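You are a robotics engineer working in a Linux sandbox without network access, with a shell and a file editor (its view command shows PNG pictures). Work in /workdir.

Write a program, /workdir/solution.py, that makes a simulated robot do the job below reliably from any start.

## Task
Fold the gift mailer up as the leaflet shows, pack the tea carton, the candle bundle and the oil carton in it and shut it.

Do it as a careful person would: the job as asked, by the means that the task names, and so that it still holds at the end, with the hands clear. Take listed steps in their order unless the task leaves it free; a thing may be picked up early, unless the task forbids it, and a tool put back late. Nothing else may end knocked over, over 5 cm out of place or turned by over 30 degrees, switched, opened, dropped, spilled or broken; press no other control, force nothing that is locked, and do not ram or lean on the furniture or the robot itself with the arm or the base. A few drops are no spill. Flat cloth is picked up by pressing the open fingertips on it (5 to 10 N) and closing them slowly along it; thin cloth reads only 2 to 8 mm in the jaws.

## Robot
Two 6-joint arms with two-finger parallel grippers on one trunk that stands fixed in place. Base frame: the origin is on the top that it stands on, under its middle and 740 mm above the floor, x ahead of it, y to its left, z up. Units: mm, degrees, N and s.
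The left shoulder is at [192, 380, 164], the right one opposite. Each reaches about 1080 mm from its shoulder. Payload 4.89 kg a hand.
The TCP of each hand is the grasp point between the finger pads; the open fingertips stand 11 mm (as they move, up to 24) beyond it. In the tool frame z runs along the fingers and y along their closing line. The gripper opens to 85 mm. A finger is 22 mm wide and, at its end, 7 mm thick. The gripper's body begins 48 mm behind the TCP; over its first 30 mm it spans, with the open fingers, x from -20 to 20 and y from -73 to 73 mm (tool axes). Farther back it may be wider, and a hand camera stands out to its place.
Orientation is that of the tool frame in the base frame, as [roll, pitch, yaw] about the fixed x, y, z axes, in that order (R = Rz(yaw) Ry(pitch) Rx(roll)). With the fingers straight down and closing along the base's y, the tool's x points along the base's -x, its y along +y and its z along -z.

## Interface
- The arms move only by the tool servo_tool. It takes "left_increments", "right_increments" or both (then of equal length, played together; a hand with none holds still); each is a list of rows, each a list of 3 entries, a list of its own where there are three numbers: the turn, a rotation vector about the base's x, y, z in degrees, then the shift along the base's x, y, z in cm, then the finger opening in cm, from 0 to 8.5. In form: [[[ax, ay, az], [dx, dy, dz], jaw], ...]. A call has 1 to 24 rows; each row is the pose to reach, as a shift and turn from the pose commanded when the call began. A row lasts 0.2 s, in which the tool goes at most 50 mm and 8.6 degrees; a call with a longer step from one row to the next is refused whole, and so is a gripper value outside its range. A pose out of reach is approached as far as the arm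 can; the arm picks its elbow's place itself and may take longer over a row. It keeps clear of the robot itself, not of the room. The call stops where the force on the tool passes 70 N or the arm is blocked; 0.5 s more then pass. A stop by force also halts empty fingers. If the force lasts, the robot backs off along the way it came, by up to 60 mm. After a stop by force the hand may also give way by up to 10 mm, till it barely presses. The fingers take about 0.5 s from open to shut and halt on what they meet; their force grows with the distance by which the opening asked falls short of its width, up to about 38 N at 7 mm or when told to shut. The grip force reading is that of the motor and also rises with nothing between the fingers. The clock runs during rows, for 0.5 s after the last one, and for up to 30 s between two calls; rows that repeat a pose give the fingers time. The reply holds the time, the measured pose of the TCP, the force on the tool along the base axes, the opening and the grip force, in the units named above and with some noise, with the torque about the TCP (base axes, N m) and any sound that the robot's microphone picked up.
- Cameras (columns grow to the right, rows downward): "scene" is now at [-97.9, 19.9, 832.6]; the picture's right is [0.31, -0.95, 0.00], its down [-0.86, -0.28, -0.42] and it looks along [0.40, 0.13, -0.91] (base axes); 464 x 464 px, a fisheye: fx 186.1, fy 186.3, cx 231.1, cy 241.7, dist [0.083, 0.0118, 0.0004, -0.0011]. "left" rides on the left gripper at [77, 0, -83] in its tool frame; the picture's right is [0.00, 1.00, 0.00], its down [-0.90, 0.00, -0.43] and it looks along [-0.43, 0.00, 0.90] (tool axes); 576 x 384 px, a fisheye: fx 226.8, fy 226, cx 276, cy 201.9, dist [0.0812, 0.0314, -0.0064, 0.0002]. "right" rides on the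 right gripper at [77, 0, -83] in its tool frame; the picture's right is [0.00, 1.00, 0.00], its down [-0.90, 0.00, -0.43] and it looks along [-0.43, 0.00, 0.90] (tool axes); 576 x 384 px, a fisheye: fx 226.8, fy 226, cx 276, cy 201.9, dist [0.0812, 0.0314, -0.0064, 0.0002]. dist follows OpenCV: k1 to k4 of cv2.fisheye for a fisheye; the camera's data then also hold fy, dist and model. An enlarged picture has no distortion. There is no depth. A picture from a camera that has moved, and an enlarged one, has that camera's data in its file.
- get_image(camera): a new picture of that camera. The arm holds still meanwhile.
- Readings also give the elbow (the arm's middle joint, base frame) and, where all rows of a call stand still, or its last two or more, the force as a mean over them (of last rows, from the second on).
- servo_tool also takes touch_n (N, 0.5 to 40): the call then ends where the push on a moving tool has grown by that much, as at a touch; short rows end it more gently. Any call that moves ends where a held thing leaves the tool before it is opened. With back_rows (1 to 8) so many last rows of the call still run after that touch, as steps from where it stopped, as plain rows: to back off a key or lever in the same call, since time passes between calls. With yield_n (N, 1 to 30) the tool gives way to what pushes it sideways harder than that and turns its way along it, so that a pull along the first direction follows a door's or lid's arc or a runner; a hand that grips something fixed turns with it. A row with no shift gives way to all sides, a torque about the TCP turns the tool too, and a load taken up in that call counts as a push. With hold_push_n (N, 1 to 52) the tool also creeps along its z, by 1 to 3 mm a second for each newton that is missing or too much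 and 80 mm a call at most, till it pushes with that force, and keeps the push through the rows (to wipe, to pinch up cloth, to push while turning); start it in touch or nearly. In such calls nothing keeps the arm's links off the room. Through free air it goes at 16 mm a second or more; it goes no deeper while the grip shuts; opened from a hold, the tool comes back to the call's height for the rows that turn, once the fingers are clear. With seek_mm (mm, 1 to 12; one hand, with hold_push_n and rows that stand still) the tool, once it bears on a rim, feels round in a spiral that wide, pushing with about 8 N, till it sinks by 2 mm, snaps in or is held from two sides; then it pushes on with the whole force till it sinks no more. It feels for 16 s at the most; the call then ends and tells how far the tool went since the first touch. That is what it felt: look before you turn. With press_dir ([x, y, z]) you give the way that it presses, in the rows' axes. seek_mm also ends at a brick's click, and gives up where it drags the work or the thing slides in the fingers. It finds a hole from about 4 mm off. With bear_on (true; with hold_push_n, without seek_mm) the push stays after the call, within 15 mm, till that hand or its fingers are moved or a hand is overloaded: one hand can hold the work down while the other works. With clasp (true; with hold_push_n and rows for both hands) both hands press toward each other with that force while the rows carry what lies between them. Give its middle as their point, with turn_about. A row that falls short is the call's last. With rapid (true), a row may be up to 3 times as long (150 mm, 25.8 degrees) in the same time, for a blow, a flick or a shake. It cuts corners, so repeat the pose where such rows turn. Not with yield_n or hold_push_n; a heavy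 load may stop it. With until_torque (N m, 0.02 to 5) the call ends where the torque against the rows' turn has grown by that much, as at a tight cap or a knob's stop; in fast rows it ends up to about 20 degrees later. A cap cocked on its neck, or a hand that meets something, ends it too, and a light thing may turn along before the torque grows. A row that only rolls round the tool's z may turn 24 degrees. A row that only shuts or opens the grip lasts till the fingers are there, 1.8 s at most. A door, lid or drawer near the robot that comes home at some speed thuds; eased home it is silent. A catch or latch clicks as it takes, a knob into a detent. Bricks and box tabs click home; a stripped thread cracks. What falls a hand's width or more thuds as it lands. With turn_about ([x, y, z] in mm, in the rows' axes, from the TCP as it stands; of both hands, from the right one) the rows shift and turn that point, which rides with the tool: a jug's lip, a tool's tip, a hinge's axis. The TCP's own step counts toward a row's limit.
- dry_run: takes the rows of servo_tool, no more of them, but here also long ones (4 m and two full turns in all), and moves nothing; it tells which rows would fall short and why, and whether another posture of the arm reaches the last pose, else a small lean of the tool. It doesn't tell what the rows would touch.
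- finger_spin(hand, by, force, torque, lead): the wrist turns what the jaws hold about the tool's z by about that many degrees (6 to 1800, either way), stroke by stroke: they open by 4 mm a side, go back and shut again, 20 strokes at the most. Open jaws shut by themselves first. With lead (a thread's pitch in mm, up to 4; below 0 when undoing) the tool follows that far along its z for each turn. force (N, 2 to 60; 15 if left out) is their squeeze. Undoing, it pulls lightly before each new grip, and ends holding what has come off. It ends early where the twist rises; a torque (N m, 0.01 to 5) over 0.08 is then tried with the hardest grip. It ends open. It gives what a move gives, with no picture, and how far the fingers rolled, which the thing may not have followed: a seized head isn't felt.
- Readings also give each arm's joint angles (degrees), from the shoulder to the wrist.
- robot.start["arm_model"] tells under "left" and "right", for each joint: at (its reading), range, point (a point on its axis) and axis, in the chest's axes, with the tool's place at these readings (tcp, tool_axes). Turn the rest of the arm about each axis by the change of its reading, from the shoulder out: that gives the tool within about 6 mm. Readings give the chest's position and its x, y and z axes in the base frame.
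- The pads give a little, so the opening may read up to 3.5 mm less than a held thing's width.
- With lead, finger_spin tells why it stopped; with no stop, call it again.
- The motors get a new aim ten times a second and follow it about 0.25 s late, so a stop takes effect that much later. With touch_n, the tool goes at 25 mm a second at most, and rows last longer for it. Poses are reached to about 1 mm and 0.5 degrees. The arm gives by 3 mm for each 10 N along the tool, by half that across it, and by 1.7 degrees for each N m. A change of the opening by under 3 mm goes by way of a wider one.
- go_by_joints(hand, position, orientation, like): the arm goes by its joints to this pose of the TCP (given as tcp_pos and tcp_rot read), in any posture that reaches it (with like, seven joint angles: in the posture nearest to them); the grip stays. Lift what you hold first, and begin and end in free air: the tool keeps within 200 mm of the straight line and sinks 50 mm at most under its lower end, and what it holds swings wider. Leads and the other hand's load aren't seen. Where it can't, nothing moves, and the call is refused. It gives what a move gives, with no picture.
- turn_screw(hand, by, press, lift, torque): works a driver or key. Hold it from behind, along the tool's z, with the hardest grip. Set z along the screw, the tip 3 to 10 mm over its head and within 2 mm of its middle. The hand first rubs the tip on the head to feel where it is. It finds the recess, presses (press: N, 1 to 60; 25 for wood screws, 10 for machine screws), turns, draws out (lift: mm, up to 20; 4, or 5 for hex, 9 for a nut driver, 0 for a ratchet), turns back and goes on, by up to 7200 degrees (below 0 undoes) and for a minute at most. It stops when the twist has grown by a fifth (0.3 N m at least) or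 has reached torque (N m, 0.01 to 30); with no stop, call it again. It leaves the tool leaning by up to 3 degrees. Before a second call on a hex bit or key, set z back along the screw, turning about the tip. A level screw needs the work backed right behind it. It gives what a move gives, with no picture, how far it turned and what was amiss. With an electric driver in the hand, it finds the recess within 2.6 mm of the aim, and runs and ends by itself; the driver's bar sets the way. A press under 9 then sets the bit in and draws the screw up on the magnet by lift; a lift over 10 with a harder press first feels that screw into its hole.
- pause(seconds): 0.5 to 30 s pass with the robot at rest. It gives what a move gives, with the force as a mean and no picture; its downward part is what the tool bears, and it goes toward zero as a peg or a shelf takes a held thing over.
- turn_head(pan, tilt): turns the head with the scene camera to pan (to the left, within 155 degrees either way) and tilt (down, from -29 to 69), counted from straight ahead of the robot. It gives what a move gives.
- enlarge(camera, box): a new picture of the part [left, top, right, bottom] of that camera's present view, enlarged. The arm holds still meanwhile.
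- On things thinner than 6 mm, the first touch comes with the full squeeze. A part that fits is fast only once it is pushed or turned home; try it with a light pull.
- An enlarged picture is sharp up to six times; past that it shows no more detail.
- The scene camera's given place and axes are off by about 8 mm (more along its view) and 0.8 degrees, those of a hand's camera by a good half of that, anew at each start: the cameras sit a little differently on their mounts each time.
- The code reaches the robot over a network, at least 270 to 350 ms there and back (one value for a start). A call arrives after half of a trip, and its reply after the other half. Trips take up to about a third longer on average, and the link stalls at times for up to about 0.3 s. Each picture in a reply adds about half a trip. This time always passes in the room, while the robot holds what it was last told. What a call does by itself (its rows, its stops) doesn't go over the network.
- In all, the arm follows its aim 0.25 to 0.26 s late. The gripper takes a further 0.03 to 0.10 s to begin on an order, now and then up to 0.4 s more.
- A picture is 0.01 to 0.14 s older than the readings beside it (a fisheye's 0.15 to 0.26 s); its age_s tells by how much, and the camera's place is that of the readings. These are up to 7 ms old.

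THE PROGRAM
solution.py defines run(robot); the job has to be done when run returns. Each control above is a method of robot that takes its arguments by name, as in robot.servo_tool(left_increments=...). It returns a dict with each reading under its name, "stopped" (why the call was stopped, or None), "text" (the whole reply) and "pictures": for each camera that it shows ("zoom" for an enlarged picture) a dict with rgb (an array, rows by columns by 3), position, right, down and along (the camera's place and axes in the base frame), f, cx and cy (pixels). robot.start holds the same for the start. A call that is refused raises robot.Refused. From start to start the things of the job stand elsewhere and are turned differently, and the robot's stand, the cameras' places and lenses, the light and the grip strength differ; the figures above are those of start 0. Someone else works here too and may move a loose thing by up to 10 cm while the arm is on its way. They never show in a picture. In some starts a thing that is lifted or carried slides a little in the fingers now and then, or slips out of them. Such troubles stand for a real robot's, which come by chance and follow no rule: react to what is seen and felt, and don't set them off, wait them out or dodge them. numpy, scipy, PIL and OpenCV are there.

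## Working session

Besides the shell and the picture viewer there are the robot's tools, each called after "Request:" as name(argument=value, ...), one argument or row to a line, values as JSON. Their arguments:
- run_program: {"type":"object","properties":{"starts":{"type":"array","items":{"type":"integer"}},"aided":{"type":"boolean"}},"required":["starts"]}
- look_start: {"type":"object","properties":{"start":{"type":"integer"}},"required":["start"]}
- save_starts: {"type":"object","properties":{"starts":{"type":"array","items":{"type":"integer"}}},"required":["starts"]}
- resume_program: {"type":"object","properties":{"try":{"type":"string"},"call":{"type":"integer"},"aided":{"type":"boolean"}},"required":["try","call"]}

Start 0 reads:
clock: 0.0
left_tcp_pos: [310.0, 782.2, 269.8]
left_tcp_rot: [180.0, 0.0, 180.0]
left_wrist_force: [-0.2, -0.4, 0.3]
left_torque: [0.01, 0.0, 0.0]
left_finger_gap: 85.0
left_gripper_force: 0.2
left_joint angles: [-73.1, -9.0, 0.0, 109.5, 100.6, 90.0, -73.1]
left_elbow: [49.7, 356.2, 582.9]
right_tcp_pos: [466.8, 87.8, 330.9]
right_tcp_rot: [-180.0, 0.0, -180.0]
right_wrist_force: [0.3, -0.2, 0.5]
right_torque: [-0.02, 0.01, 0.0]
right_finger_gap: 84.9
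right_gripper_force: 0.0
right_joint angles: [39.4, 19.9, 0.0, 68.7, 88.6, 90.0, 39.5]
right_elbow: [166.7, -324.8, 567.3]
chest position: [0.0, -0.1, 164.0]
chest axes: [[1.0, -0.0002, 0.0], [0.0002, 1.0, 0.0], [0.0, 0.0, 1.0]]
head pan, tilt: [17.8, 64.9]
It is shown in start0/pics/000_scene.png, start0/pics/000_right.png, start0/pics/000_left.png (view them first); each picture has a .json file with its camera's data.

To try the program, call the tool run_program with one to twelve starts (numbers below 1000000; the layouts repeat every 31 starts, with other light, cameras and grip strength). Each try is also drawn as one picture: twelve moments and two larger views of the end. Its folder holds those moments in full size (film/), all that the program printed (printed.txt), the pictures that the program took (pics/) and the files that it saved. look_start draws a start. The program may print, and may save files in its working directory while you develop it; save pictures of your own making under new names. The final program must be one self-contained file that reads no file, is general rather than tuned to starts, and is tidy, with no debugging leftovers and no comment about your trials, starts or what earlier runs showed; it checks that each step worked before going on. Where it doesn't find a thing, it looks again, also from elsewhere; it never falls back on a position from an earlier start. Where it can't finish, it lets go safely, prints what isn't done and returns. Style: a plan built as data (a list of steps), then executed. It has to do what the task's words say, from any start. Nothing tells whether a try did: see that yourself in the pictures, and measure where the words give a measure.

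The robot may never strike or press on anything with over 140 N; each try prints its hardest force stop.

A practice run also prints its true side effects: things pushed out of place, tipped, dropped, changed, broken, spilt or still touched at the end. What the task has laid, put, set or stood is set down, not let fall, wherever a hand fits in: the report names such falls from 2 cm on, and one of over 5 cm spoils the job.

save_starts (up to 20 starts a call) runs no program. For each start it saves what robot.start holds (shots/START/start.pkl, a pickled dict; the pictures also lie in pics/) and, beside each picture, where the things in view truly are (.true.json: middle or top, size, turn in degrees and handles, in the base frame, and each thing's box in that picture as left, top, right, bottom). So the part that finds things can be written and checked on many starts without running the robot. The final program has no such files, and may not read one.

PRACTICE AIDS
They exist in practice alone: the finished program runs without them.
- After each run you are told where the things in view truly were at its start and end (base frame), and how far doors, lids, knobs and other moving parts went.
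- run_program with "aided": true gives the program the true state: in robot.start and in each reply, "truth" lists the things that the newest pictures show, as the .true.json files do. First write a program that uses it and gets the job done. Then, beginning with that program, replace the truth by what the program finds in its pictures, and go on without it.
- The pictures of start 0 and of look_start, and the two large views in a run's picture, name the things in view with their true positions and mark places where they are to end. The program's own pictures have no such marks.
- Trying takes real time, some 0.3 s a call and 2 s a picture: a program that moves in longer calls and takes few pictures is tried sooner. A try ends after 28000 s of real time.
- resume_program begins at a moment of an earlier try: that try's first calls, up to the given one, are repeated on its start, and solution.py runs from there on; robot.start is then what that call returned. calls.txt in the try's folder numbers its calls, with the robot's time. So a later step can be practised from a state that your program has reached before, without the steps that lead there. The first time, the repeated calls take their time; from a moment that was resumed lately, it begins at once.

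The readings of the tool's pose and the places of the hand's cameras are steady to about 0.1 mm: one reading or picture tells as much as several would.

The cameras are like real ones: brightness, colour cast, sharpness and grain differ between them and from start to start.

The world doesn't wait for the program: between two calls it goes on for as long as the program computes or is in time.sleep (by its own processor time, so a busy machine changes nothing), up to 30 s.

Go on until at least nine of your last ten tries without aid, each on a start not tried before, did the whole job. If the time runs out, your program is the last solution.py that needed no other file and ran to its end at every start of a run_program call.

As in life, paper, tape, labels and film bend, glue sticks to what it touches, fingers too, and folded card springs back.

```bash
cd /workdir; ls -laR . | head -50; cat start0/pics/*.json; nproc; free -g; python3 -c "import sys, numpy, scipy, cv2; print(sys.version, numpy.__version__, scipy.__version__, cv2.__version__)"
```

```text
.:
total 16
drwxr-xr-x  4 agent agent 4096 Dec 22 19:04 .
drwxr-xr-x 22 root  root  4096 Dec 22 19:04 ..
drwxr-xr-x  2 agent agent 4096 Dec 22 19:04 pics
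drwxr-xr-x  3 agent agent 4096 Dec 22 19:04 start0

./pics:
total 8
drwxr-xr-x 2 agent agent 4096 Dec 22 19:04 .
drwxr-xr-x 4 agent agent 4096 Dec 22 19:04 ..

./start0:
total 12
drwxr-xr-x 3 agent agent 4096 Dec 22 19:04 .
drwxr-xr-x 4 agent agent 4096 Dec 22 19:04 ..
drwxr-xr-x 2 agent agent 4096 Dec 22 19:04 pics

./start0/pics:
total 916
drwxr-xr-x 2 agent agent   4096 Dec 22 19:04 .
drwxr-xr-x 3 agent agent   4096 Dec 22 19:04 ..
-rw-r--r-- 1 agent agent    270 Jan  1  1970 000_left.json
-rw-r--r-- 1 agent agent 307466 Jan  1  1970 000_left.png
-rw-r--r-- 1 agent agent    268 Jan  1  1970 000_right.json
-rw-r--r-- 1 agent agent 278803 Jan  1  1970 000_right.png
-rw-r--r-- 1 agent agent    269 Jan  1  1970 000_scene.json
-rw-r--r-- 1 agent agent 320408 Jan  1  1970 000_scene.png
{"position": [233.7, 782.4, 352.3], "right": [-0.0014, 1.0, -0.0007], "down": [0.9027, 0.0015, 0.4302], "along": [0.4302, -0.0001, -0.9027], "f": 226.8, "cx": 276.0, "cy": 201.9, "fy": 226.0, "dist": [0.0812, 0.0314, -0.0064, 0.0002], "model": "fisheye", "age_s": 0.215}{"position": [388.8, 87.7, 414.0], "right": [-0.0012, 1.0, -0.0004], "down": [0.9027, 0.0012, 0.4304], "along": [0.4304, 0.0001, -0.9027], "f": 226.8, "cx": 276.0, "cy": 201.9, "fy": 226.0, "dist": [0.0812, 0.0314, -0.0064, 0.0002], "model": "fisheye", "age_s": 0.177}{"position": [-97.9, 19.9, 832.6], "right": [0.3052, -0.9523, 0.0], "down": [-0.8627, -0.2765, -0.4235], "along": [0.4033, 0.1293, -0.9059], "f": 186.1, "cx": 231.1, "cy": 241.7, "fy": 186.3, "dist": [0.083, 0.0118, 0.0004, -0.0011], "model": "fisheye", "age_s": 0.224}2
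               total        used        free      shared  buff/cache   available
Mem:               3           0           3           0           0           3
Swap:              0           0           0
3.13.15 (main, Aug  5 2026, 12:25:43) [GCC 15.3.0] 2.3.5 1.16.1 4.12.0
```

View /workdir/start0/pics/000_scene.png

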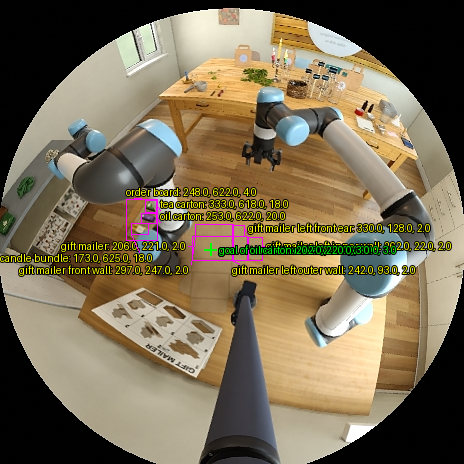

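View /workdir/start0/pics/000_right.png

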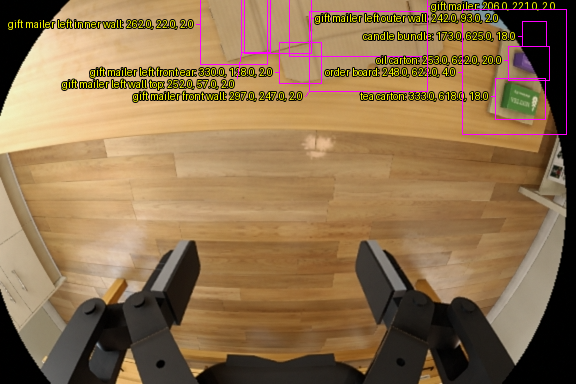

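View /workdir/start0/pics/000_left.png

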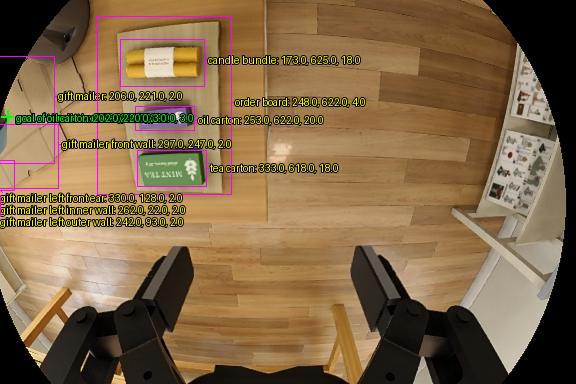

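Request:
save_starts(
  starts=[0,1,2,3,4,5,6,7,8,9,10,11,12,13,14,15,16,17,18,19],
)

```text
shots/0: start.pkl, pics/000_scene.true.json, pics/000_right.true.json, pics/000_left.true.json
shots/1: start.pkl, pics/000_scene.true.json, pics/000_right.true.json, pics/000_left.true.json
shots/2: start.pkl, pics/000_scene.true.json, pics/000_right.true.json, pics/000_left.true.json
shots/3: start.pkl, pics/000_scene.true.json, pics/000_right.true.json, pics/000_left.true.json
shots/4: start.pkl, pics/000_scene.true.json, pics/000_right.true.json, pics/000_left.true.json
shots/5: start.pkl, pics/000_scene.true.json, pics/000_right.true.json, pics/000_left.true.json
shots/6: start.pkl, pics/000_scene.true.json, pics/000_right.true.json, pics/000_left.true.json
shots/7: start.pkl, pics/000_scene.true.json, pics/000_right.true.json, pics/000_left.true.json
shots/8: start.pkl, pics/000_scene.true.json, pics/000_right.true.json, pics/000_left.true.json
shots/9: start.pkl, pics/000_scene.true.json, pics/000_right.true.json, pics/000_left.true.json
shots/10: start.pkl, pics/000_scene.true.json, pics/000_right.true.json, pics/000_left.true.json
shots/11: start.pkl, pics/000_scene.true.json, pics/000_right.true.json, pics/000_left.true.json
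shots/12: start.pkl, pics/000_scene.true.json, pics/000_right.true.json, pics/000_left.true.json
shots/13: start.pkl, pics/000_scene.true.json, pics/000_right.true.json, pics/000_left.true.json
shots/14: start.pkl, pics/000_scene.true.json, pics/000_right.true.json, pics/000_left.true.json
shots/15: start.pkl, pics/000_scene.true.json, pics/000_right.true.json, pics/000_left.true.json
shots/16: start.pkl, pics/000_scene.true.json, pics/000_right.true.json, pics/000_left.true.json
shots/17: start.pkl, pics/000_scene.true.json, pics/000_right.true.json, pics/000_left.true.json
shots/18: start.pkl, pics/000_scene.true.json, pics/000_right.true.json, pics/000_left.true.json
shots/19: start.pkl, pics/000_scene.true.json, pics/000_right.true.json, pics/000_left.true.json
```

Request:
look_start(
  start=1,
)

```text
clock: 0.0
left_tcp_pos: [276.9, 758.0, 258.3]
left_tcp_rot: [-180.0, 0.0, 180.0]
left_wrist_force: [0.5, 0.5, 0.8]
left_torque: [-0.01, 0.0, 0.01]
left_finger_gap: 85.2
left_gripper_force: 0.0
left_joint angles: [-76.9, -14.5, 0.0, 115.5, 101.1, 90.0, -76.9]
left_elbow: [41.6, 315.0, 577.7]
right_tcp_pos: [388.3, 18.4, 329.6]
right_tcp_rot: [179.9, 0.0, 180.0]
right_wrist_force: [-0.4, 0.4, 0.0]
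right_torque: [0.01, -0.03, 0.0]
right_finger_gap: 85.2
right_gripper_force: 0.1
right_joint angles: [39.0, 5.3, 0.0, 87.0, 92.3, 90.0, 39.0]
right_elbow: [87.4, -391.5, 588.4]
chest position: [-0.0, 0.1, 164.0]
chest axes: [[1.0, -0.0002, 0.0], [0.0002, 1.0, 0.0], [0.0, 0.0, 1.0]]
head pan, tilt: [45.9, 52.6]
pictures: runs/002_start1/pics/000_scene.png, runs/002_start1/pics/000_right.png, runs/002_start1/pics/000_left.png
```

```bash
cd /workdir; cat shots/0/pics/000_scene.true.json; echo; cat shots/0/pics/000_left.true.json; echo; python3 -c "
import pickle
s=pickle.load(open('shots/0/start.pkl','rb'))
for k,v in s.items():
    if k=='pictures':
        for c,p in v.items(): print(c,{a:(b if a!='rgb' else b.shape) for a,b in p.items()})
    else: print(k,':',v)
"
```

```text
{"time_s": 0.0, "things": [{"name": "gift mailer", "centre": [206.0, 221.0, 2.0], "size": [196.0, 123.0, 3.0], "yaw": 106.0, "tilt": 0, "foot_top_z": [0.0, 3.0], "box": [192, 236, 233, 260]}, {"name": "tea carton", "centre": [333.0, 618.0, 18.0], "size": [104.0, 52.0, 19.0], "yaw": -91.0, "tilt": 0, "foot_top_z": [8.0, 27.0], "box": [145, 200, 156, 212]}, {"name": "gift mailer inside", "top": [202.0, 220.0, 3.0], "size": [152.0, 96.0], "yaw": 106.0}, {"name": "candle bundle", "centre": [173.0, 625.0, 18.0], "size": [110.0, 40.0, 21.0], "yaw": -96.0, "tilt": 0, "foot_top_z": [8.0, 29.0], "box": [131, 223, 148, 234]}, {"name": "oil carton", "centre": [253.0, 622.0, 20.0], "size": [78.0, 27.0, 24.0], "yaw": -91.0, "tilt": 0, "foot_top_z": [8.0, 32.0], "box": [141, 213, 156, 223]}, {"name": "order board", "centre": [248.0, 622.0, 4.0], "size": [160.0, 260.0, 8.0], "yaw": -93.0, "tilt": 0, "foot_top_z": [0.0, 8.0], "box": [126, 199, 157, 240]}, {"name": "gift mailer left front ear", "centre": [330.0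, 128.0, 2.0], "handles": [[332.0, 106.0, 2.0]], "moves": "turns", "axis": [-0.96, -0.27, 0.0], "pivot": [324.0, 156.0, 2.0], "now": -0.0, "shut_open": [90.0, 0.0], "box": [232, 225, 244, 236]}, {"name": "gift mailer left inner wall", "centre": [262.0, 22.0, 2.0], "handles": [[269.0, -3.0, 2.0]], "moves": "turns", "axis": [-0.96, -0.27, 0.0], "pivot": [253.0, 54.0, 2.0], "now": 0.0, "shut_open": [90.0, 0.0], "box": [248, 237, 262, 260]}, {"name": "gift mailer left wall top", "centre": [252.0, 57.0, 2.0], "moves": "turns", "axis": [-0.96, -0.27, 0.0], "pivot": [251.0, 61.0, 2.0], "now": 0.0, "shut_open": [90.0, 0.0]}, {"name": "gift mailer left outer wall", "centre": [242.0, 93.0, 2.0], "moves": "turns", "axis": [-0.96, -0.27, 0.0], "pivot": [232.0, 126.0, 2.0], "now": 0.0, "shut_open": [90.0, 0.0], "box": [232, 236, 247, 260]}, {"name": "gift mailer front wall", "centre": [297.0, 247.0, 2.0], "moves": "turns", "axis": [0.27, -0.96, 0.0], "pivot": [265.0, 237.0, 2.0], "now": 0.0, "shut_open": [90.0, 0.0], "box": [195, 224, 233, 236]}]}
{"time_s": 0.0, "things": [{"name": "gift mailer", "centre": [206.0, 221.0, 2.0], "size": [196.0, 123.0, 3.0], "yaw": 106.0, "tilt": 0, "foot_top_z": [0.0, 3.0], "box": [-9, 56, 54, 163]}, {"name": "tea carton", "centre": [333.0, 618.0, 18.0], "size": [104.0, 52.0, 19.0], "yaw": -91.0, "tilt": 0, "foot_top_z": [8.0, 27.0], "box": [137, 150, 206, 186]}, {"name": "gift mailer inside", "top": [202.0, 220.0, 3.0], "size": [152.0, 96.0], "yaw": 106.0}, {"name": "candle bundle", "centre": [173.0, 625.0, 18.0], "size": [110.0, 40.0, 21.0], "yaw": -96.0, "tilt": 0, "foot_top_z": [8.0, 29.0], "box": [120, 39, 204, 86]}, {"name": "oil carton", "centre": [253.0, 622.0, 20.0], "size": [78.0, 27.0, 24.0], "yaw": -91.0, "tilt": 0, "foot_top_z": [8.0, 32.0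], "box": [135, 106, 194, 130]}, {"name": "order board", "centre": [248.0, 622.0, 4.0], "size": [160.0, 260.0, 8.0], "yaw": -93.0, "tilt": 0, "foot_top_z": [0.0, 8.0], "box": [97, 16, 231, 194]}, {"name": "gift mailer left front ear", "centre": [330.0, 128.0, 2.0], "handles": [[332.0, 106.0, 2.0]], "moves": "turns", "axis": [-0.96, -0.27, 0.0], "pivot": [324.0, 156.0, 2.0], "now": -0.0, "shut_open": [90.0, 0.0], "box": [-9, 160, 14, 190]}, {"name": "gift mailer left inner wall", "centre": [262.0, 22.0, 2.0], "handles": [[269.0, -3.0, 2.0]], "moves": "turns", "axis": [-0.96, -0.27, 0.0], "pivot": [253.0, 54.0, 2.0], "now": 0.0, "shut_open": [90.0, 0.0], "box": [-17, 166, -13, 174]}, {"name": "gift mailer left wall top", "centre": [252.0, 57.0, 2.0], "moves": "turns", "axis": [-0.96, -0.27, 0.0], "pivot": [251.0, 61.0, 2.0], "now": 0.0, "shut_open": [90.0, 0.0]}, {"name": "gift mailer left outer wall", "centre": [242.0, 93.0, 2.0], "moves": "turns", "axis": [-0.96, -0.27, 0.0], "pivot": [232.0, 126.0, 2.0], "now": 0.0, "shut_open": [90.0, 0.0], "box": [-15, 158, -1, 172]}, {"name": "gift mailer front wall", "centre": [297.0, 247.0, 2.0], "moves": "turns", "axis": [0.27, -0.96, 0.0], "pivot": [265.0, 237.0, 2.0], "now": 0.0, "shut_open": [90.0, 0.0], "box": [-2, 124, 58, 188]}]}
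stopped : None
text : clock: 0.0
left_tcp_pos: [310.0, 782.2, 269.8]
left_tcp_rot: [180.0, 0.0, 180.0]
left_wrist_force: [-0.2, -0.4, 0.3]
left_torque: [0.01, 0.0, 0.0]
left_finger_gap: 85.0
left_gripper_force: 0.2
left_joint angles: [-73.1, -9.0, 0.0, 109.5, 100.6, 90.0, -73.1]
left_elbow: [49.7, 356.2, 582.9]
right_tcp_pos: [466.8, 87.8, 330.9]
right_tcp_rot: [-180.0, 0.0, -180.0]
right_wrist_force: [0.3, -0.2, 0.5]
right_torque: [-0.02, 0.01, 0.0]
right_finger_gap: 84.9
right_gripper_force: 0.0
right_joint angles: [39.4, 19.9, 0.0, 68.7, 88.6, 90.0, 39.5]
right_elbow: [166.7, -324.8, 567.3]
chest position: [0.0, -0.1, 164.0]
chest axes: [[1.0, -0.0002, 0.0], [0.0002, 1.0, 0.0], [0.0, 0.0, 1.0]]
head pan, tilt: [17.8, 64.9]
clock : 0.0
left_tcp_pos : [310.0, 782.2, 269.8]
left_tcp_rot : [180.0, 0.0, 180.0]
left_wrist_force : [-0.2, -0.4, 0.3]
left_torque : [0.01, 0.0, 0.0]
left_finger_gap : 85.0
left_gripper_force : 0.2
left_joint angles : [-73.1, -9.0, 0.0, 109.5, 100.6, 90.0, -73.1]
left_elbow : [49.7, 356.2, 582.9]
right_tcp_pos : [466.8, 87.8, 330.9]
right_tcp_rot : [-180.0, 0.0, -180.0]
right_wrist_force : [0.3, -0.2, 0.5]
right_torque : [-0.02, 0.01, 0.0]
right_finger_gap : 84.9
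right_gripper_force : 0.0
right_joint angles : [39.4, 19.9, 0.0, 68.7, 88.6, 90.0, 39.5]
right_elbow : [166.7, -324.8, 567.3]
chest position : [0.0, -0.1, 164.0]
chest axes : [[1.0, -0.0002, 0.0], [0.0002, 1.0, 0.0], [0.0, 0.0, 1.0]]
head pan, tilt : [17.8, 64.9]
scene {'position': array([-97.9,  19.9, 832.6]), 'right': array([ 0.3052, -0.9523,  0.    ]), 'down': array([-0.8627, -0.2765, -0.4235]), 'along': array([ 0.4033,  0.1293, -0.9059]), 'f': 186.1, 'cx': 231.1, 'cy': 241.7, 'fy': 186.3, 'dist': array([ 0.083 ,  0.0118,  0.0004, -0.0011]), 'model': 'fisheye', 'age_s': 0.224, 'rgb': (464, 464, 3)}
right {'position': array([388.8,  87.7, 414. ]), 'right': array([-1.2e-03,  1.0e+00, -4.0e-04]), 'down': array([0.9027, 0.0012, 0.4304]), 'along': array([ 4.304e-01,  1.000e-04, -9.027e-01]), 'f': 226.8, 'cx': 276.0, 'cy': 201.9, 'fy': 226.0, 'dist': array([ 0.0812,  0.0314, -0.0064,  0.0002]), 'model': 'fisheye', 'age_s': 0.177, 'rgb': (384, 576, 3)}
left {'position': array([233.7, 782.4, 352.3]), 'right': array([-1.4e-03,  1.0e+00, -7.0e-04]), 'down': array([0.9027, 0.0015, 0.4302]), 'along': array([ 4.302e-01, -1.000e-04, -9.027e-01]), 'f': 226.8, 'cx': 276.0, 'cy': 201.9, 'fy': 226.0, 'dist': array([ 0.0812,  0.0314, -0.0064,  0.0002]), 'model': 'fisheye', 'age_s': 0.215, 'rgb': (384, 576, 3)}
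arm_model : {'left': {'at': [-73.14, -8.96, 0.0, 109.53, 100.57, 90.0, -73.14], 'range': [[-170.0, 170.0], [-95.0, 112.0], [0.0, 0.0], [2.0, 164.0], [-66.0, 273.0], [-170.0, 170.0], [-175.0, 175.0]], 'point': [[60.0, 420.0, 0.0], [192.1, 380.0, 0.0], [192.1, 380.0, 0.0], [47.5, 354.6, 419.8], [159.3, 723.4, 347.9], [280.8, 686.6, 347.9], [309.8, 782.3, 247.9]], 'axis': [[0.0, 0.0, -1.0], [-0.957, 0.29, 0.0], [0.0, 0.0, 0.0], [-0.957, 0.29, 0.0], [0.957, -0.29, 0.0], [0.29, 0.957, -0.0001], [0.0, 0.0001, 1.0]], 'slides': [False, False, False, False, False, False, False], 'tcp': [309.8, 782.3, 105.9], 'tool_axes': [[-1.0, -0.0001, 0.0], [-0.0001, 1.0, -0.0001], [0.0, -0.0001, -1.0]]}, 'right': {'at': [39.44, 19.91, 0.0, 68.73, 88.65, 90.0, 39.45], 'range': [[-170.0, 170.0], [-95.0, 112.0], [0.0, 0.0], [2.0, 164.0], [-66.0, 273.0], [-170.0, 170.0], [-175.0, 175.0]], 'point': [[60.0, -420.0, 0.0], [-27.7, -313.4, 0.0], [-27.7, -313.4, 0.0], [167.3, -322.6, 399.6], [470.0, -73.7, 408.9], [389.3, 24.4, 408.9], [466.5, 87.9, 308.9]], 'axis': [[0.0, 0.0, 1.0], [-0.6353, 0.7723, 0.0], [0.0, 0.0, 0.0], [-0.6353, 0.7723, 0.0], [0.6353, -0.7723, 0.0], [-0.7723, -0.6353, 0.0], [0.0, 0.0, -1.0]], 'slides': [False, False, False, False, False, False, False], 'tcp': [466.5, 87.9, 166.8], 'tool_axes': [[-1.0, 0.0002, 0.0], [0.0002, 1.0, 0.0], [0.0, 0.0, -1.0]]}}
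```

View /workdir/runs/002_start1/pics/000_scene.png

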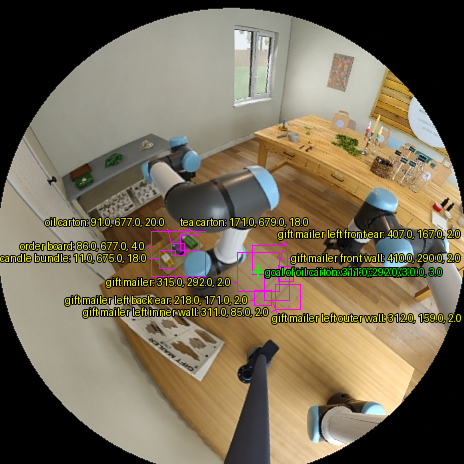

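```bash
cd /workdir; cat > lay.py <<'E'
import json,pickle,glob,numpy as np
from PIL import Image
ims=[]
for s in range(20):
    st=pickle.load(open(f'shots/{s}/start.pkl','rb'))
    th={}
    for c in('scene','left','right'):
        for t in json.load(open(f'shots/{s}/pics/000_{c}.true.json'))['things']: th[t['name']]=t
    print(s,st['left_tcp_pos'],st['right_tcp_pos'],st['head pan, tilt'],st['pictures']['scene']['position'],st['chest position'], st['arm_model']['left']['point'][0],st['arm_model']['right']['point'][0])
    for n in ('gift mailer','gift mailer inside','tea carton','oil carton','candle bundle','order board'):
        if n in th: t=th[n]; print('    ',n,t.get('centre',t.get('top')),t['size'],t['yaw'])
    print('    ',[n[12:] for n in th if n.startswith('gift mailer ')])
    ims.append(st['pictures']['scene']['rgb'])
Image.fromarray(np.vstack([np.hstack(ims[i*4:i*4+4]) for i in range(3)])).save('pics/m.png')
E
python3 lay.py
```

```text
0 [310.0, 782.2, 269.8] [466.8, 87.8, 330.9] [17.8, 64.9] [-97.9  19.9 832.6] [0.0, -0.1, 164.0] [60.0, 420.0, 0.0] [60.0, -420.0, 0.0]
     gift mailer [206.0, 221.0, 2.0] [196.0, 123.0, 3.0] 106.0
     gift mailer inside [202.0, 220.0, 3.0] [152.0, 96.0] 106.0
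     tea carton [333.0, 618.0, 18.0] [104.0, 52.0, 19.0] -91.0
     oil carton [253.0, 622.0, 20.0] [78.0, 27.0, 24.0] -91.0
     candle bundle [173.0, 625.0, 18.0] [110.0, 40.0, 21.0] -96.0
     order board [248.0, 622.0, 4.0] [160.0, 260.0, 8.0] -93.0
     ['inside', 'left front ear', 'left inner wall', 'left wall top', 'left outer wall', 'front wall']
1 [276.9, 758.0, 258.3] [388.3, 18.4, 329.6] [45.9, 52.6] [-103.7   58.1  848.3] [-0.0, 0.1, 164.0] [60.0, 420.0, 0.0] [60.0, -420.0, 0.0]
     gift mailer [315.0, 292.0, 2.0] [196.0, 123.0, 3.0] 89.0
     gift mailer inside [311.0, 292.0, 3.0] [152.0, 96.0] 89.0
     tea carton [171.0, 679.0, 18.0] [104.0, 52.0, 19.0] -86.0
     oil carton [91.0, 677.0, 20.0] [78.0, 27.0, 24.0] -86.0
     candle bundle [11.0, 675.0, 18.0] [110.0, 40.0, 21.0] -91.0
     order board [86.0, 677.0, 4.0] [160.0, 260.0, 8.0] -88.0
     ['inside', 'left inner wall', 'left wall top', 'left front ear', 'left outer wall', 'right inner wall', 'right wall top', 'left back ear', 'right outer wall', 'front wall', 'right back ear']
2 [350.6, 894.6, 321.5] [386.0, 42.7, 313.6] [33.7, 48.3] [-88.8  47.4 854.7] [0.1, 0.0, 164.0] [60.0, 420.0, 0.0] [60.0, -420.0, 0.0]
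     gift mailer [248.0, 364.0, 2.0] [196.0, 123.0, 3.0] 109.0
     gift mailer inside [245.0, 362.0, 3.0] [152.0, 96.0] 109.0
     tea carton [156.0, 760.0, 18.0] [104.0, 52.0, 19.0] 77.0
     oil carton [233.0, 740.0, 20.0] [78.0, 27.0, 24.0] 77.0
     candle bundle [311.0, 719.0, 18.0] [110.0, 40.0, 21.0] 72.0
     order board [238.0, 738.0, 4.0] [160.0, 260.0, 8.0] 75.0
     ['inside', 'left inner wall', 'left wall top', 'left outer wall', 'left front ear', 'left back ear', 'left lid wing']
3 [350.2, 897.5, 315.1] [474.6, 4.3, 332.3] [84.9, 55.7] [-153.1   77.   844.1] [-0.0, -0.1, 163.9] [60.0, 420.0, 0.0] [60.0, -420.0, 0.0]
     gift mailer [272.0, 383.0, 2.0] [196.0, 123.0, 3.0] 94.0
     gift mailer inside [268.0, 383.0, 3.0] [152.0, 96.0] 94.0
     tea carton [108.0, 722.0, 18.0] [104.0, 52.0, 19.0] 100.0
     oil carton [188.0, 733.0, 20.0] [78.0, 27.0, 24.0] 100.0
     candle bundle [267.0, 743.0, 18.0] [110.0, 40.0, 21.0] 95.0
     order board [192.0, 733.0, 4.0] [160.0, 260.0, 8.0] 98.0
     ['inside', 'left inner wall', 'left front ear', 'left wall top', 'right inner wall']
4 [559.9, 577.6, 234.0] [653.4, -282.1, 234.1] [39.7, 50.3] [-94.1  54.8 849.1] [-0.0, 0.0, 163.9] [60.0, 420.0, 0.0] [60.0, -420.0, 0.0]
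     gift mailer [305.0, 256.0, 2.0] [196.0, 123.0, 3.0] 99.0
     gift mailer inside [301.0, 255.0, 3.0] [152.0, 96.0] 99.0
     tea carton [322.0, 678.0, 18.0] [104.0, 52.0, 19.0] -87.0
     oil carton [242.0, 677.0, 20.0] [78.0, 27.0, 24.0] -87.0
     candle bundle [162.0, 676.0, 18.0] [110.0, 40.0, 21.0] -92.0
     order board [237.0, 677.0, 4.0] [160.0, 260.0, 8.0] -89.0
     ['inside', 'right front ear', 'right inner wall', 'right wall top', 'right outer wall', 'front wall']
5 [207.6, 920.0, 298.0] [473.9, 29.3, 244.9] [49.6, 64.9] [-117.7   49.7  832.6] [-0.0, 0.0, 164.1] [60.0, 420.0, 0.0] [60.0, -420.0, 0.0]
     gift mailer [247.0, 394.0, 2.0] [196.0, 123.0, 3.0] 96.0
     gift mailer inside [243.0, 394.0, 3.0] [152.0, 96.0] 96.0
     tea carton [161.0, 732.0, 18.0] [104.0, 52.0, 19.0] 86.0
     oil carton [240.0, 724.0, 20.0] [78.0, 27.0, 24.0] 86.0
     candle bundle [320.0, 716.0, 18.0] [110.0, 40.0, 21.0] 81.0
     order board [245.0, 723.0, 4.0] [160.0, 260.0, 8.0] 84.0
     ['inside', 'left inner wall', 'left front ear', 'left wall top', 'left outer wall', 'right inner wall']
6 [469.3, -70.9, 269.9] [361.5, -510.1, 256.6] [-28.2, 68.8] [-107.4  -28.2  828.4] [0.1, 0.1, 164.0] [60.0, 420.0, 0.0] [60.0, -420.0, 0.0]
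     gift mailer [107.0, -189.0, 2.0] [196.0, 123.0, 3.0] -85.0
     gift mailer inside [111.0, -189.0, 3.0] [152.0, 96.0] -85.0
     tea carton [326.0, -626.0, 18.0] [104.0, 52.0, 19.0] -166.0
     oil carton [309.0, -548.0, 20.0] [78.0, 27.0, 24.0] -166.0
     candle bundle [292.0, -470.0, 18.0] [110.0, 40.0, 21.0] -171.0
     order board [308.0, -543.0, 4.0] [160.0, 260.0, 8.0] -168.0
     ['inside', 'tuck flap', 'left lid wing', 'lid', 'right lid wing', 'right back ear', 'right inner wall', 'right wall top', 'left back ear', 'back wall']
7 [362.7, 481.1, 315.8] [469.3, 69.3, 261.6] [45.4, 34.2] [-91.8  69.3 877.2] [0.1, -0.0, 163.9] [60.0, 420.0, 0.0] [60.0, -420.0, 0.0]
     gift mailer [329.0, 342.0, 2.0] [196.0, 123.0, 3.0] 80.0
     gift mailer inside [325.0, 342.0, 3.0] [152.0, 96.0] 80.0
     tea carton [337.0, 766.0, 18.0] [104.0, 52.0, 19.0] -86.0
     oil carton [257.0, 763.0, 20.0] [78.0, 27.0, 24.0] -86.0
     candle bundle [177.0, 760.0, 18.0] [110.0, 40.0, 21.0] -91.0
     ['inside', 'left front ear', 'right outer wall', 'right wall top', 'right inner wall', 'left inner wall', 'right front ear', 'left wall top', 'right back ear', 'left outer wall', 'front wall', 'back wall']
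8 [146.1, 789.8, 314.0] [473.6, 32.8, 314.2] [83.5, 68.8] [-153.2   59.4  828.4] [-0.2, 0.2, 164.1] [60.0, 420.0, 0.0] [60.0, -420.0, 0.0]
     gift mailer [266.0, 335.0, 2.0] [196.0, 123.0, 3.0] 73.0
     gift mailer inside [262.0, 336.0, 3.0] [152.0, 96.0] 73.0
     tea carton [38.0, 762.0, 18.0] [104.0, 52.0, 19.0] 73.0
     oil carton [114.0, 735.0, 20.0] [78.0, 27.0, 24.0] 73.0
     candle bundle [189.0, 709.0, 18.0] [110.0, 40.0, 21.0] 68.0
     order board [118.0, 734.0, 4.0] [160.0, 260.0, 8.0] 71.0
     ['inside', 'left front ear', 'left inner wall', 'right lid wing', 'left wall top', 'front wall', 'left outer wall', 'right inner wall', 'right back ear']
9 [207.8, 916.7, 322.0] [474.7, 10.7, 272.4] [72.9, 59.2] [-138.4   69.8  839.5] [0.1, 0.1, 163.9] [60.0, 420.0, 0.0] [60.0, -420.0, 0.0]
     gift mailer [332.0, 233.0, 2.0] [196.0, 123.0, 3.0] 114.0
     gift mailer inside [328.0, 232.0, 3.0] [152.0, 96.0] 114.0
     tea carton [236.0, 669.0, 18.0] [104.0, 52.0, 19.0] 79.0
     oil carton [314.0, 652.0, 20.0] [78.0, 27.0, 24.0] 79.0
     candle bundle [392.0, 634.0, 18.0] [110.0, 40.0, 21.0] 74.0
     order board [319.0, 651.0, 4.0] [160.0, 260.0, 8.0] 77.0
     ['inside', 'left inner wall', 'left wall top', 'left outer wall', 'left front ear', 'left back ear', 'front wall', 'left lid wing', 'back wall', 'lid']
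10 [350.4, 896.7, 251.4] [474.4, 21.7, 246.2] [67.4, 40.9] [-124.6   85.3  866.1] [0.1, -0.1, 164.0] [60.0, 420.0, 0.0] [60.0, -420.0, 0.0]
     gift mailer [245.0, 303.0, 2.0] [196.0, 123.0, 3.0] 57.0
     gift mailer inside [242.0, 306.0, 3.0] [152.0, 96.0] 57.0
     tea carton [358.0, 672.0, 18.0] [104.0, 52.0, 19.0] -99.0
     oil carton [279.0, 687.0, 20.0] [78.0, 27.0, 24.0] -99.0
     candle bundle [201.0, 703.0, 18.0] [110.0, 40.0, 21.0] -104.0
     order board [275.0, 688.0, 4.0] [160.0, 260.0, 8.0] -101.0
     ['inside', 'left front ear', 'front wall', 'right front ear', 'left outer wall', 'left wall top', 'left inner wall']
11 [163.4, 803.6, 254.7] [473.4, 32.7, 263.5] [59.5, 44.8] [-114.9   76.7  860. ] [-0.0, 0.0, 164.0] [60.0, 420.0, 0.0] [60.0, -420.0, 0.0]
     gift mailer [256.0, 377.0, 2.0] [196.0, 123.0, 3.0] 68.0
     gift mailer inside [252.0, 378.0, 3.0] [152.0, 96.0] 68.0
     tea carton [228.0, 760.0, 18.0] [104.0, 52.0, 19.0] -87.0
     oil carton [148.0, 759.0, 20.0] [78.0, 27.0, 24.0] -87.0
     candle bundle [68.0, 758.0, 18.0] [110.0, 40.0, 21.0] -92.0
     order board [143.0, 759.0, 4.0] [160.0, 260.0, 8.0] -89.0
     ['inside', 'right lid wing', 'left front ear', 'right back ear', 'right inner wall', 'right wall top', 'right outer wall', 'left inner wall', 'front wall', 'left wall top', 'left outer wall']
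12 [351.1, 887.1, 287.5] [474.2, 19.4, 310.5] [36.2, 55.7] [-97.6  45.7 844.1] [-0.0, -0.1, 164.1] [60.0, 420.0, 0.0] [60.0, -420.0, 0.0]
     gift mailer [326.0, 399.0, 2.0] [196.0, 123.0, 3.0] 77.0
     gift mailer inside [323.0, 400.0, 3.0] [152.0, 96.0] 77.0
     tea carton [323.0, 726.0, 18.0] [104.0, 52.0, 19.0] -90.0
     oil carton [243.0, 729.0, 20.0] [78.0, 27.0, 24.0] -90.0
     candle bundle [163.0, 732.0, 18.0] [110.0, 40.0, 21.0] -95.0
     order board [238.0, 729.0, 4.0] [160.0, 260.0, 8.0] -92.0
     ['inside', 'left front ear', 'right inner wall', 'left inner wall', 'left wall top', 'right wall top', 'left outer wall']
13 [350.2, 896.9, 312.5] [468.9, 72.7, 234.3] [83.9, 64.5] [-153.1   65.5  833.1] [-0.2, 0.1, 163.9] [60.0, 420.0, 0.0] [60.0, -420.0, 0.0]
     gift mailer [272.0, 354.0, 2.0] [196.0, 123.0, 3.0] 108.0
     gift mailer inside [268.0, 353.0, 3.0] [152.0, 96.0] 108.0
     tea carton [129.0, 712.0, 18.0] [104.0, 52.0, 19.0] 84.0
     oil carton [208.0, 701.0, 20.0] [78.0, 27.0, 24.0] 84.0
     candle bundle [287.0, 690.0, 18.0] [110.0, 40.0, 21.0] 79.0
     order board [213.0, 700.0, 4.0] [160.0, 260.0, 8.0] 82.0
     ['inside', 'left inner wall', 'left wall top', 'left front ear', 'left outer wall', 'left back ear', 'front wall', 'left lid wing', 'back wall']
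14 [301.1, 774.3, 267.2] [560.9, 0.0, 244.7] [50.2, 39.2] [-99.9  72.  869. ] [-0.0, -0.2, 164.0] [60.0, 420.0, 0.0] [60.0, -420.0, 0.0]
     gift mailer [270.0, 313.0, 2.0] [196.0, 123.0, 3.0] 80.0
     gift mailer inside [266.0, 313.0, 3.0] [152.0, 96.0] 80.0
     tea carton [234.0, 675.0, 18.0] [104.0, 52.0, 19.0] -97.0
     oil carton [155.0, 688.0, 20.0] [78.0, 27.0, 24.0] -97.0
     candle bundle [76.0, 700.0, 18.0] [110.0, 40.0, 21.0] -102.0
     order board [150.0, 689.0, 4.0] [160.0, 260.0, 8.0] -99.0
     ['inside', 'right inner wall', 'left front ear', 'right wall top', 'left inner wall', 'right outer wall', 'left wall top', 'front wall', 'right back ear', 'left outer wall']
15 [314.8, 787.3, 236.0] [383.9, 60.4, 318.6] [84.0, 56.2] [-152.    76.2  843.4] [0.0, 0.1, 164.2] [60.0, 420.0, 0.0] [60.0, -420.0, 0.0]
     gift mailer [310.0, 286.0, 2.0] [196.0, 123.0, 3.0] 100.0
     gift mailer inside [306.0, 285.0, 3.0] [152.0, 96.0] 100.0
     tea carton [-16.0, 655.0, 18.0] [104.0, 52.0, 19.0] 86.0
     oil carton [64.0, 647.0, 20.0] [78.0, 27.0, 24.0] 86.0
     candle bundle [143.0, 639.0, 18.0] [110.0, 40.0, 21.0] 81.0
     order board [69.0, 646.0, 4.0] [160.0, 260.0, 8.0] 84.0
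     ['inside', 'left inner wall', 'left wall top', 'left outer wall', 'left front ear', 'left back ear', 'right inner wall', 'front wall', 'left lid wing', 'right wall top', 'back wall']
16 [307.7, 780.3, 274.5] [468.4, 76.4, 261.0] [66.2, 50.4] [-126.4   76.2  851.5] [-0.1, 0.2, 164.0] [60.0, 420.0, 0.0] [60.0, -420.0, 0.0]
     gift mailer [251.0, 420.0, 2.0] [196.0, 123.0, 3.0] 160.0
     gift mailer inside [249.0, 416.0, 3.0] [152.0, 96.0] 160.0
     tea carton [187.0, 670.0, 18.0] [104.0, 52.0, 19.0] -99.0
     oil carton [109.0, 686.0, 20.0] [78.0, 27.0, 24.0] -99.0
     candle bundle [30.0, 702.0, 18.0] [110.0, 40.0, 21.0] -104.0
     order board [104.0, 687.0, 4.0] [160.0, 260.0, 8.0] -101.0
     ['inside', 'left lid wing', 'left back ear', 'left inner wall', 'right front ear', 'front wall', 'left wall top', 'left outer wall', 'tuck flap', 'lid', 'left front ear']
17 [289.8, 765.8, 245.2] [474.3, 19.2, 307.3] [62.5, 54.2] [-123.4   70.1  846.1] [-0.1, -0.1, 164.0] [60.0, 420.0, 0.0] [60.0, -420.0, 0.0]
     gift mailer [300.0, 289.0, 2.0] [196.0, 123.0, 3.0] 76.0
     gift mailer inside [296.0, 290.0, 3.0] [152.0, 96.0] 76.0
     tea carton [173.0, 595.0, 18.0] [104.0, 52.0, 19.0] -152.0
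     oil carton [138.0, 666.0, 20.0] [78.0, 27.0, 24.0] -152.0
     candle bundle [102.0, 738.0, 18.0] [110.0, 40.0, 21.0] -157.0
     order board [135.0, 671.0, 4.0] [160.0, 260.0, 8.0] -154.0
     ['inside', 'left front ear', 'right inner wall', 'left inner wall', 'left wall top', 'left outer wall', 'right wall top', 'front wall', 'right back ear', 'right outer wall', 'right lid wing']
18 [304.9, 776.9, 304.6] [384.8, 53.0, 303.5] [63.7, 47.6] [-121.9   77.2  855.6] [-0.1, 0.0, 164.0] [60.0, 420.0, 0.0] [60.0, -420.0, 0.0]
     gift mailer [258.0, 344.0, 2.0] [196.0, 123.0, 3.0] 67.0
     gift mailer inside [254.0, 346.0, 3.0] [152.0, 96.0] 67.0
     tea carton [70.0, 740.0, 18.0] [104.0, 52.0, 19.0] 58.0
     oil carton [136.0, 695.0, 20.0] [78.0, 27.0, 24.0] 58.0
     candle bundle [202.0, 651.0, 18.0] [110.0, 40.0, 21.0] 53.0
     order board [140.0, 693.0, 4.0] [160.0, 260.0, 8.0] 56.0
     ['inside', 'left front ear', 'left inner wall', 'left wall top', 'left outer wall', 'right inner wall', 'front wall', 'right wall top', 'right back ear', 'right outer wall', 'right lid wing']
19 [351.1, 887.7, 323.1] [474.7, 4.7, 283.9] [76.0, 68.8] [-145.6   57.9  828.4] [0.1, -0.1, 164.0] [60.0, 420.0, 0.0] [60.0, -420.0, 0.0]
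     gift mailer [234.0, 363.0, 2.0] [196.0, 123.0, 3.0] 120.0
     gift mailer inside [230.0, 361.0, 3.0] [152.0, 96.0] 120.0
     tea carton [166.0, 740.0, 18.0] [104.0, 52.0, 19.0] 93.0
     oil carton [246.0, 742.0, 20.0] [78.0, 27.0, 24.0] 93.0
     candle bundle [326.0, 744.0, 18.0] [110.0, 40.0, 21.0] 88.0
     order board [251.0, 742.0, 4.0] [160.0, 260.0, 8.0] 91.0
     ['inside', 'left inner wall', 'left wall top', 'left outer wall', 'left front ear', 'left back ear']
```

View /workdir/pics/m.png

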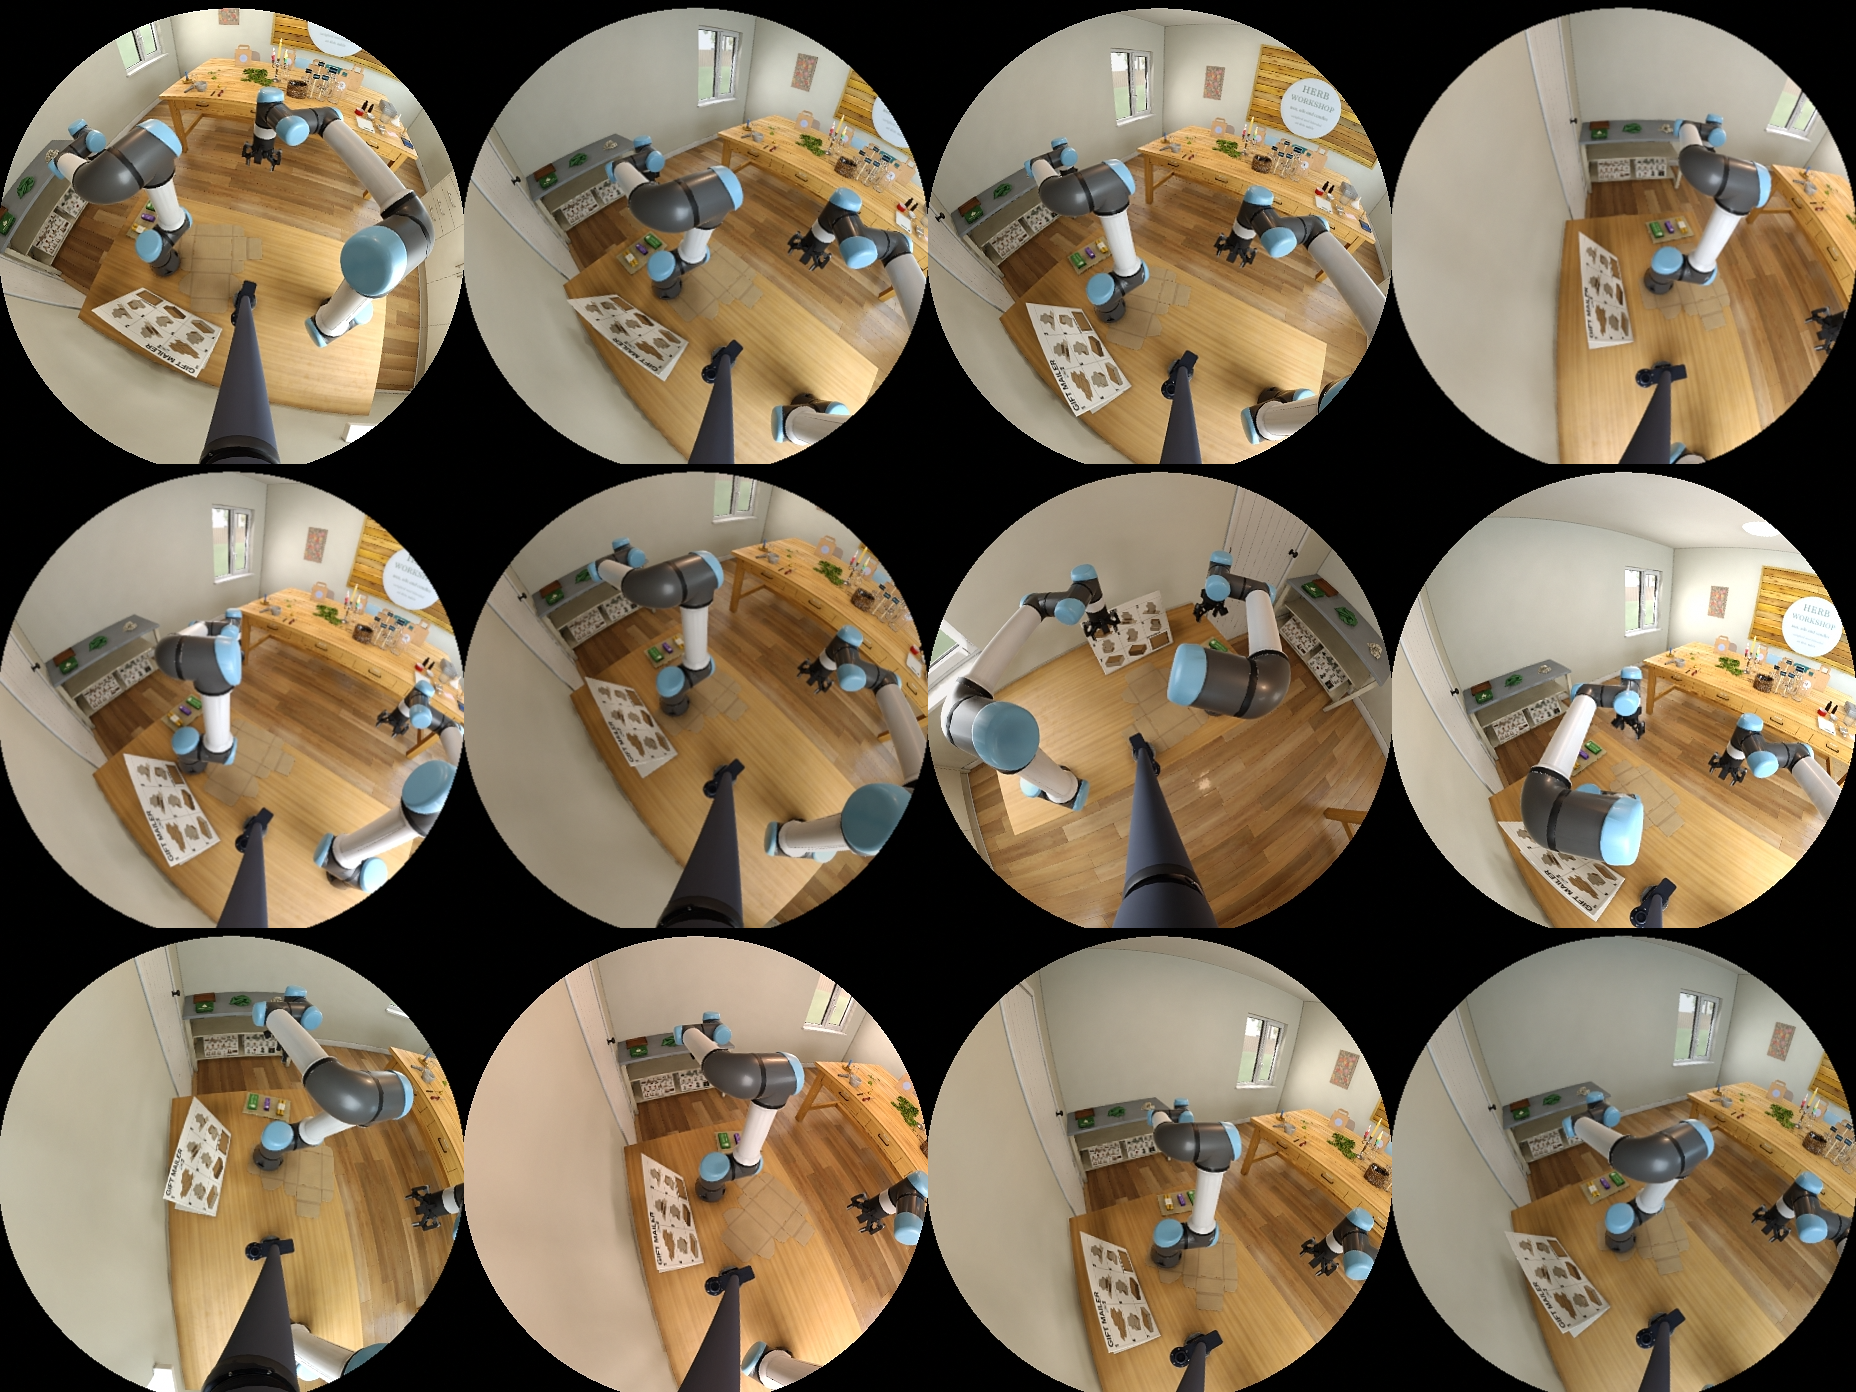

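Request:
save_starts(
  starts=[20,21,22,23,24,25,26,27,28,29,30,31,37,62],
)

```text
shots/20: start.pkl, pics/000_scene.true.json, pics/000_right.true.json, pics/000_left.true.json
shots/21: start.pkl, pics/000_scene.true.json, pics/000_right.true.json, pics/000_left.true.json
shots/22: start.pkl, pics/000_scene.true.json, pics/000_right.true.json, pics/000_left.true.json
shots/23: start.pkl, pics/000_scene.true.json, pics/000_right.true.json, pics/000_left.true.json
shots/24: start.pkl, pics/000_scene.true.json, pics/000_right.true.json, pics/000_left.true.json
shots/25: start.pkl, pics/000_scene.true.json, pics/000_right.true.json, pics/000_left.true.json
shots/26: start.pkl, pics/000_scene.true.json, pics/000_right.true.json, pics/000_left.true.json
shots/27: start.pkl, pics/000_scene.true.json, pics/000_right.true.json, pics/000_left.true.json
shots/28: start.pkl, pics/000_scene.true.json, pics/000_right.true.json, pics/000_left.true.json
shots/29: start.pkl, pics/000_scene.true.json, pics/000_right.true.json, pics/000_left.true.json
shots/30: start.pkl, pics/000_scene.true.json, pics/000_right.true.json, pics/000_left.true.json
shots/31: start.pkl, pics/000_scene.true.json, pics/000_right.true.json, pics/000_left.true.json
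shots/37: start.pkl, pics/000_scene.true.json, pics/000_right.true.json, pics/000_left.true.json
shots/62: start.pkl, pics/000_scene.true.json, pics/000_right.true.json, pics/000_left.true.json
```

```bash
cd /workdir; cat > solution.py <<'E'
import numpy as np
def run(robot):
    print([m for m in dir(robot) if not m.startswith('_')])
    print(robot.start.get('truth'))
    r=robot.turn_head(pan=120,tilt=69)
    print(r['text'])
    r=robot.get_image(camera='scene')
    p=r['pictures']['scene']
    print({k:v for k,v in p.items() if k!='rgb'})
    r=robot.enlarge(camera='scene',box=[130,130,330,330])
    p=r['pictures']['zoom']
    print({k:v for k,v in p.items() if k!='rgb'}, p['rgb'].shape)
    print(r['text'])
E
```

```text
(no output)
```

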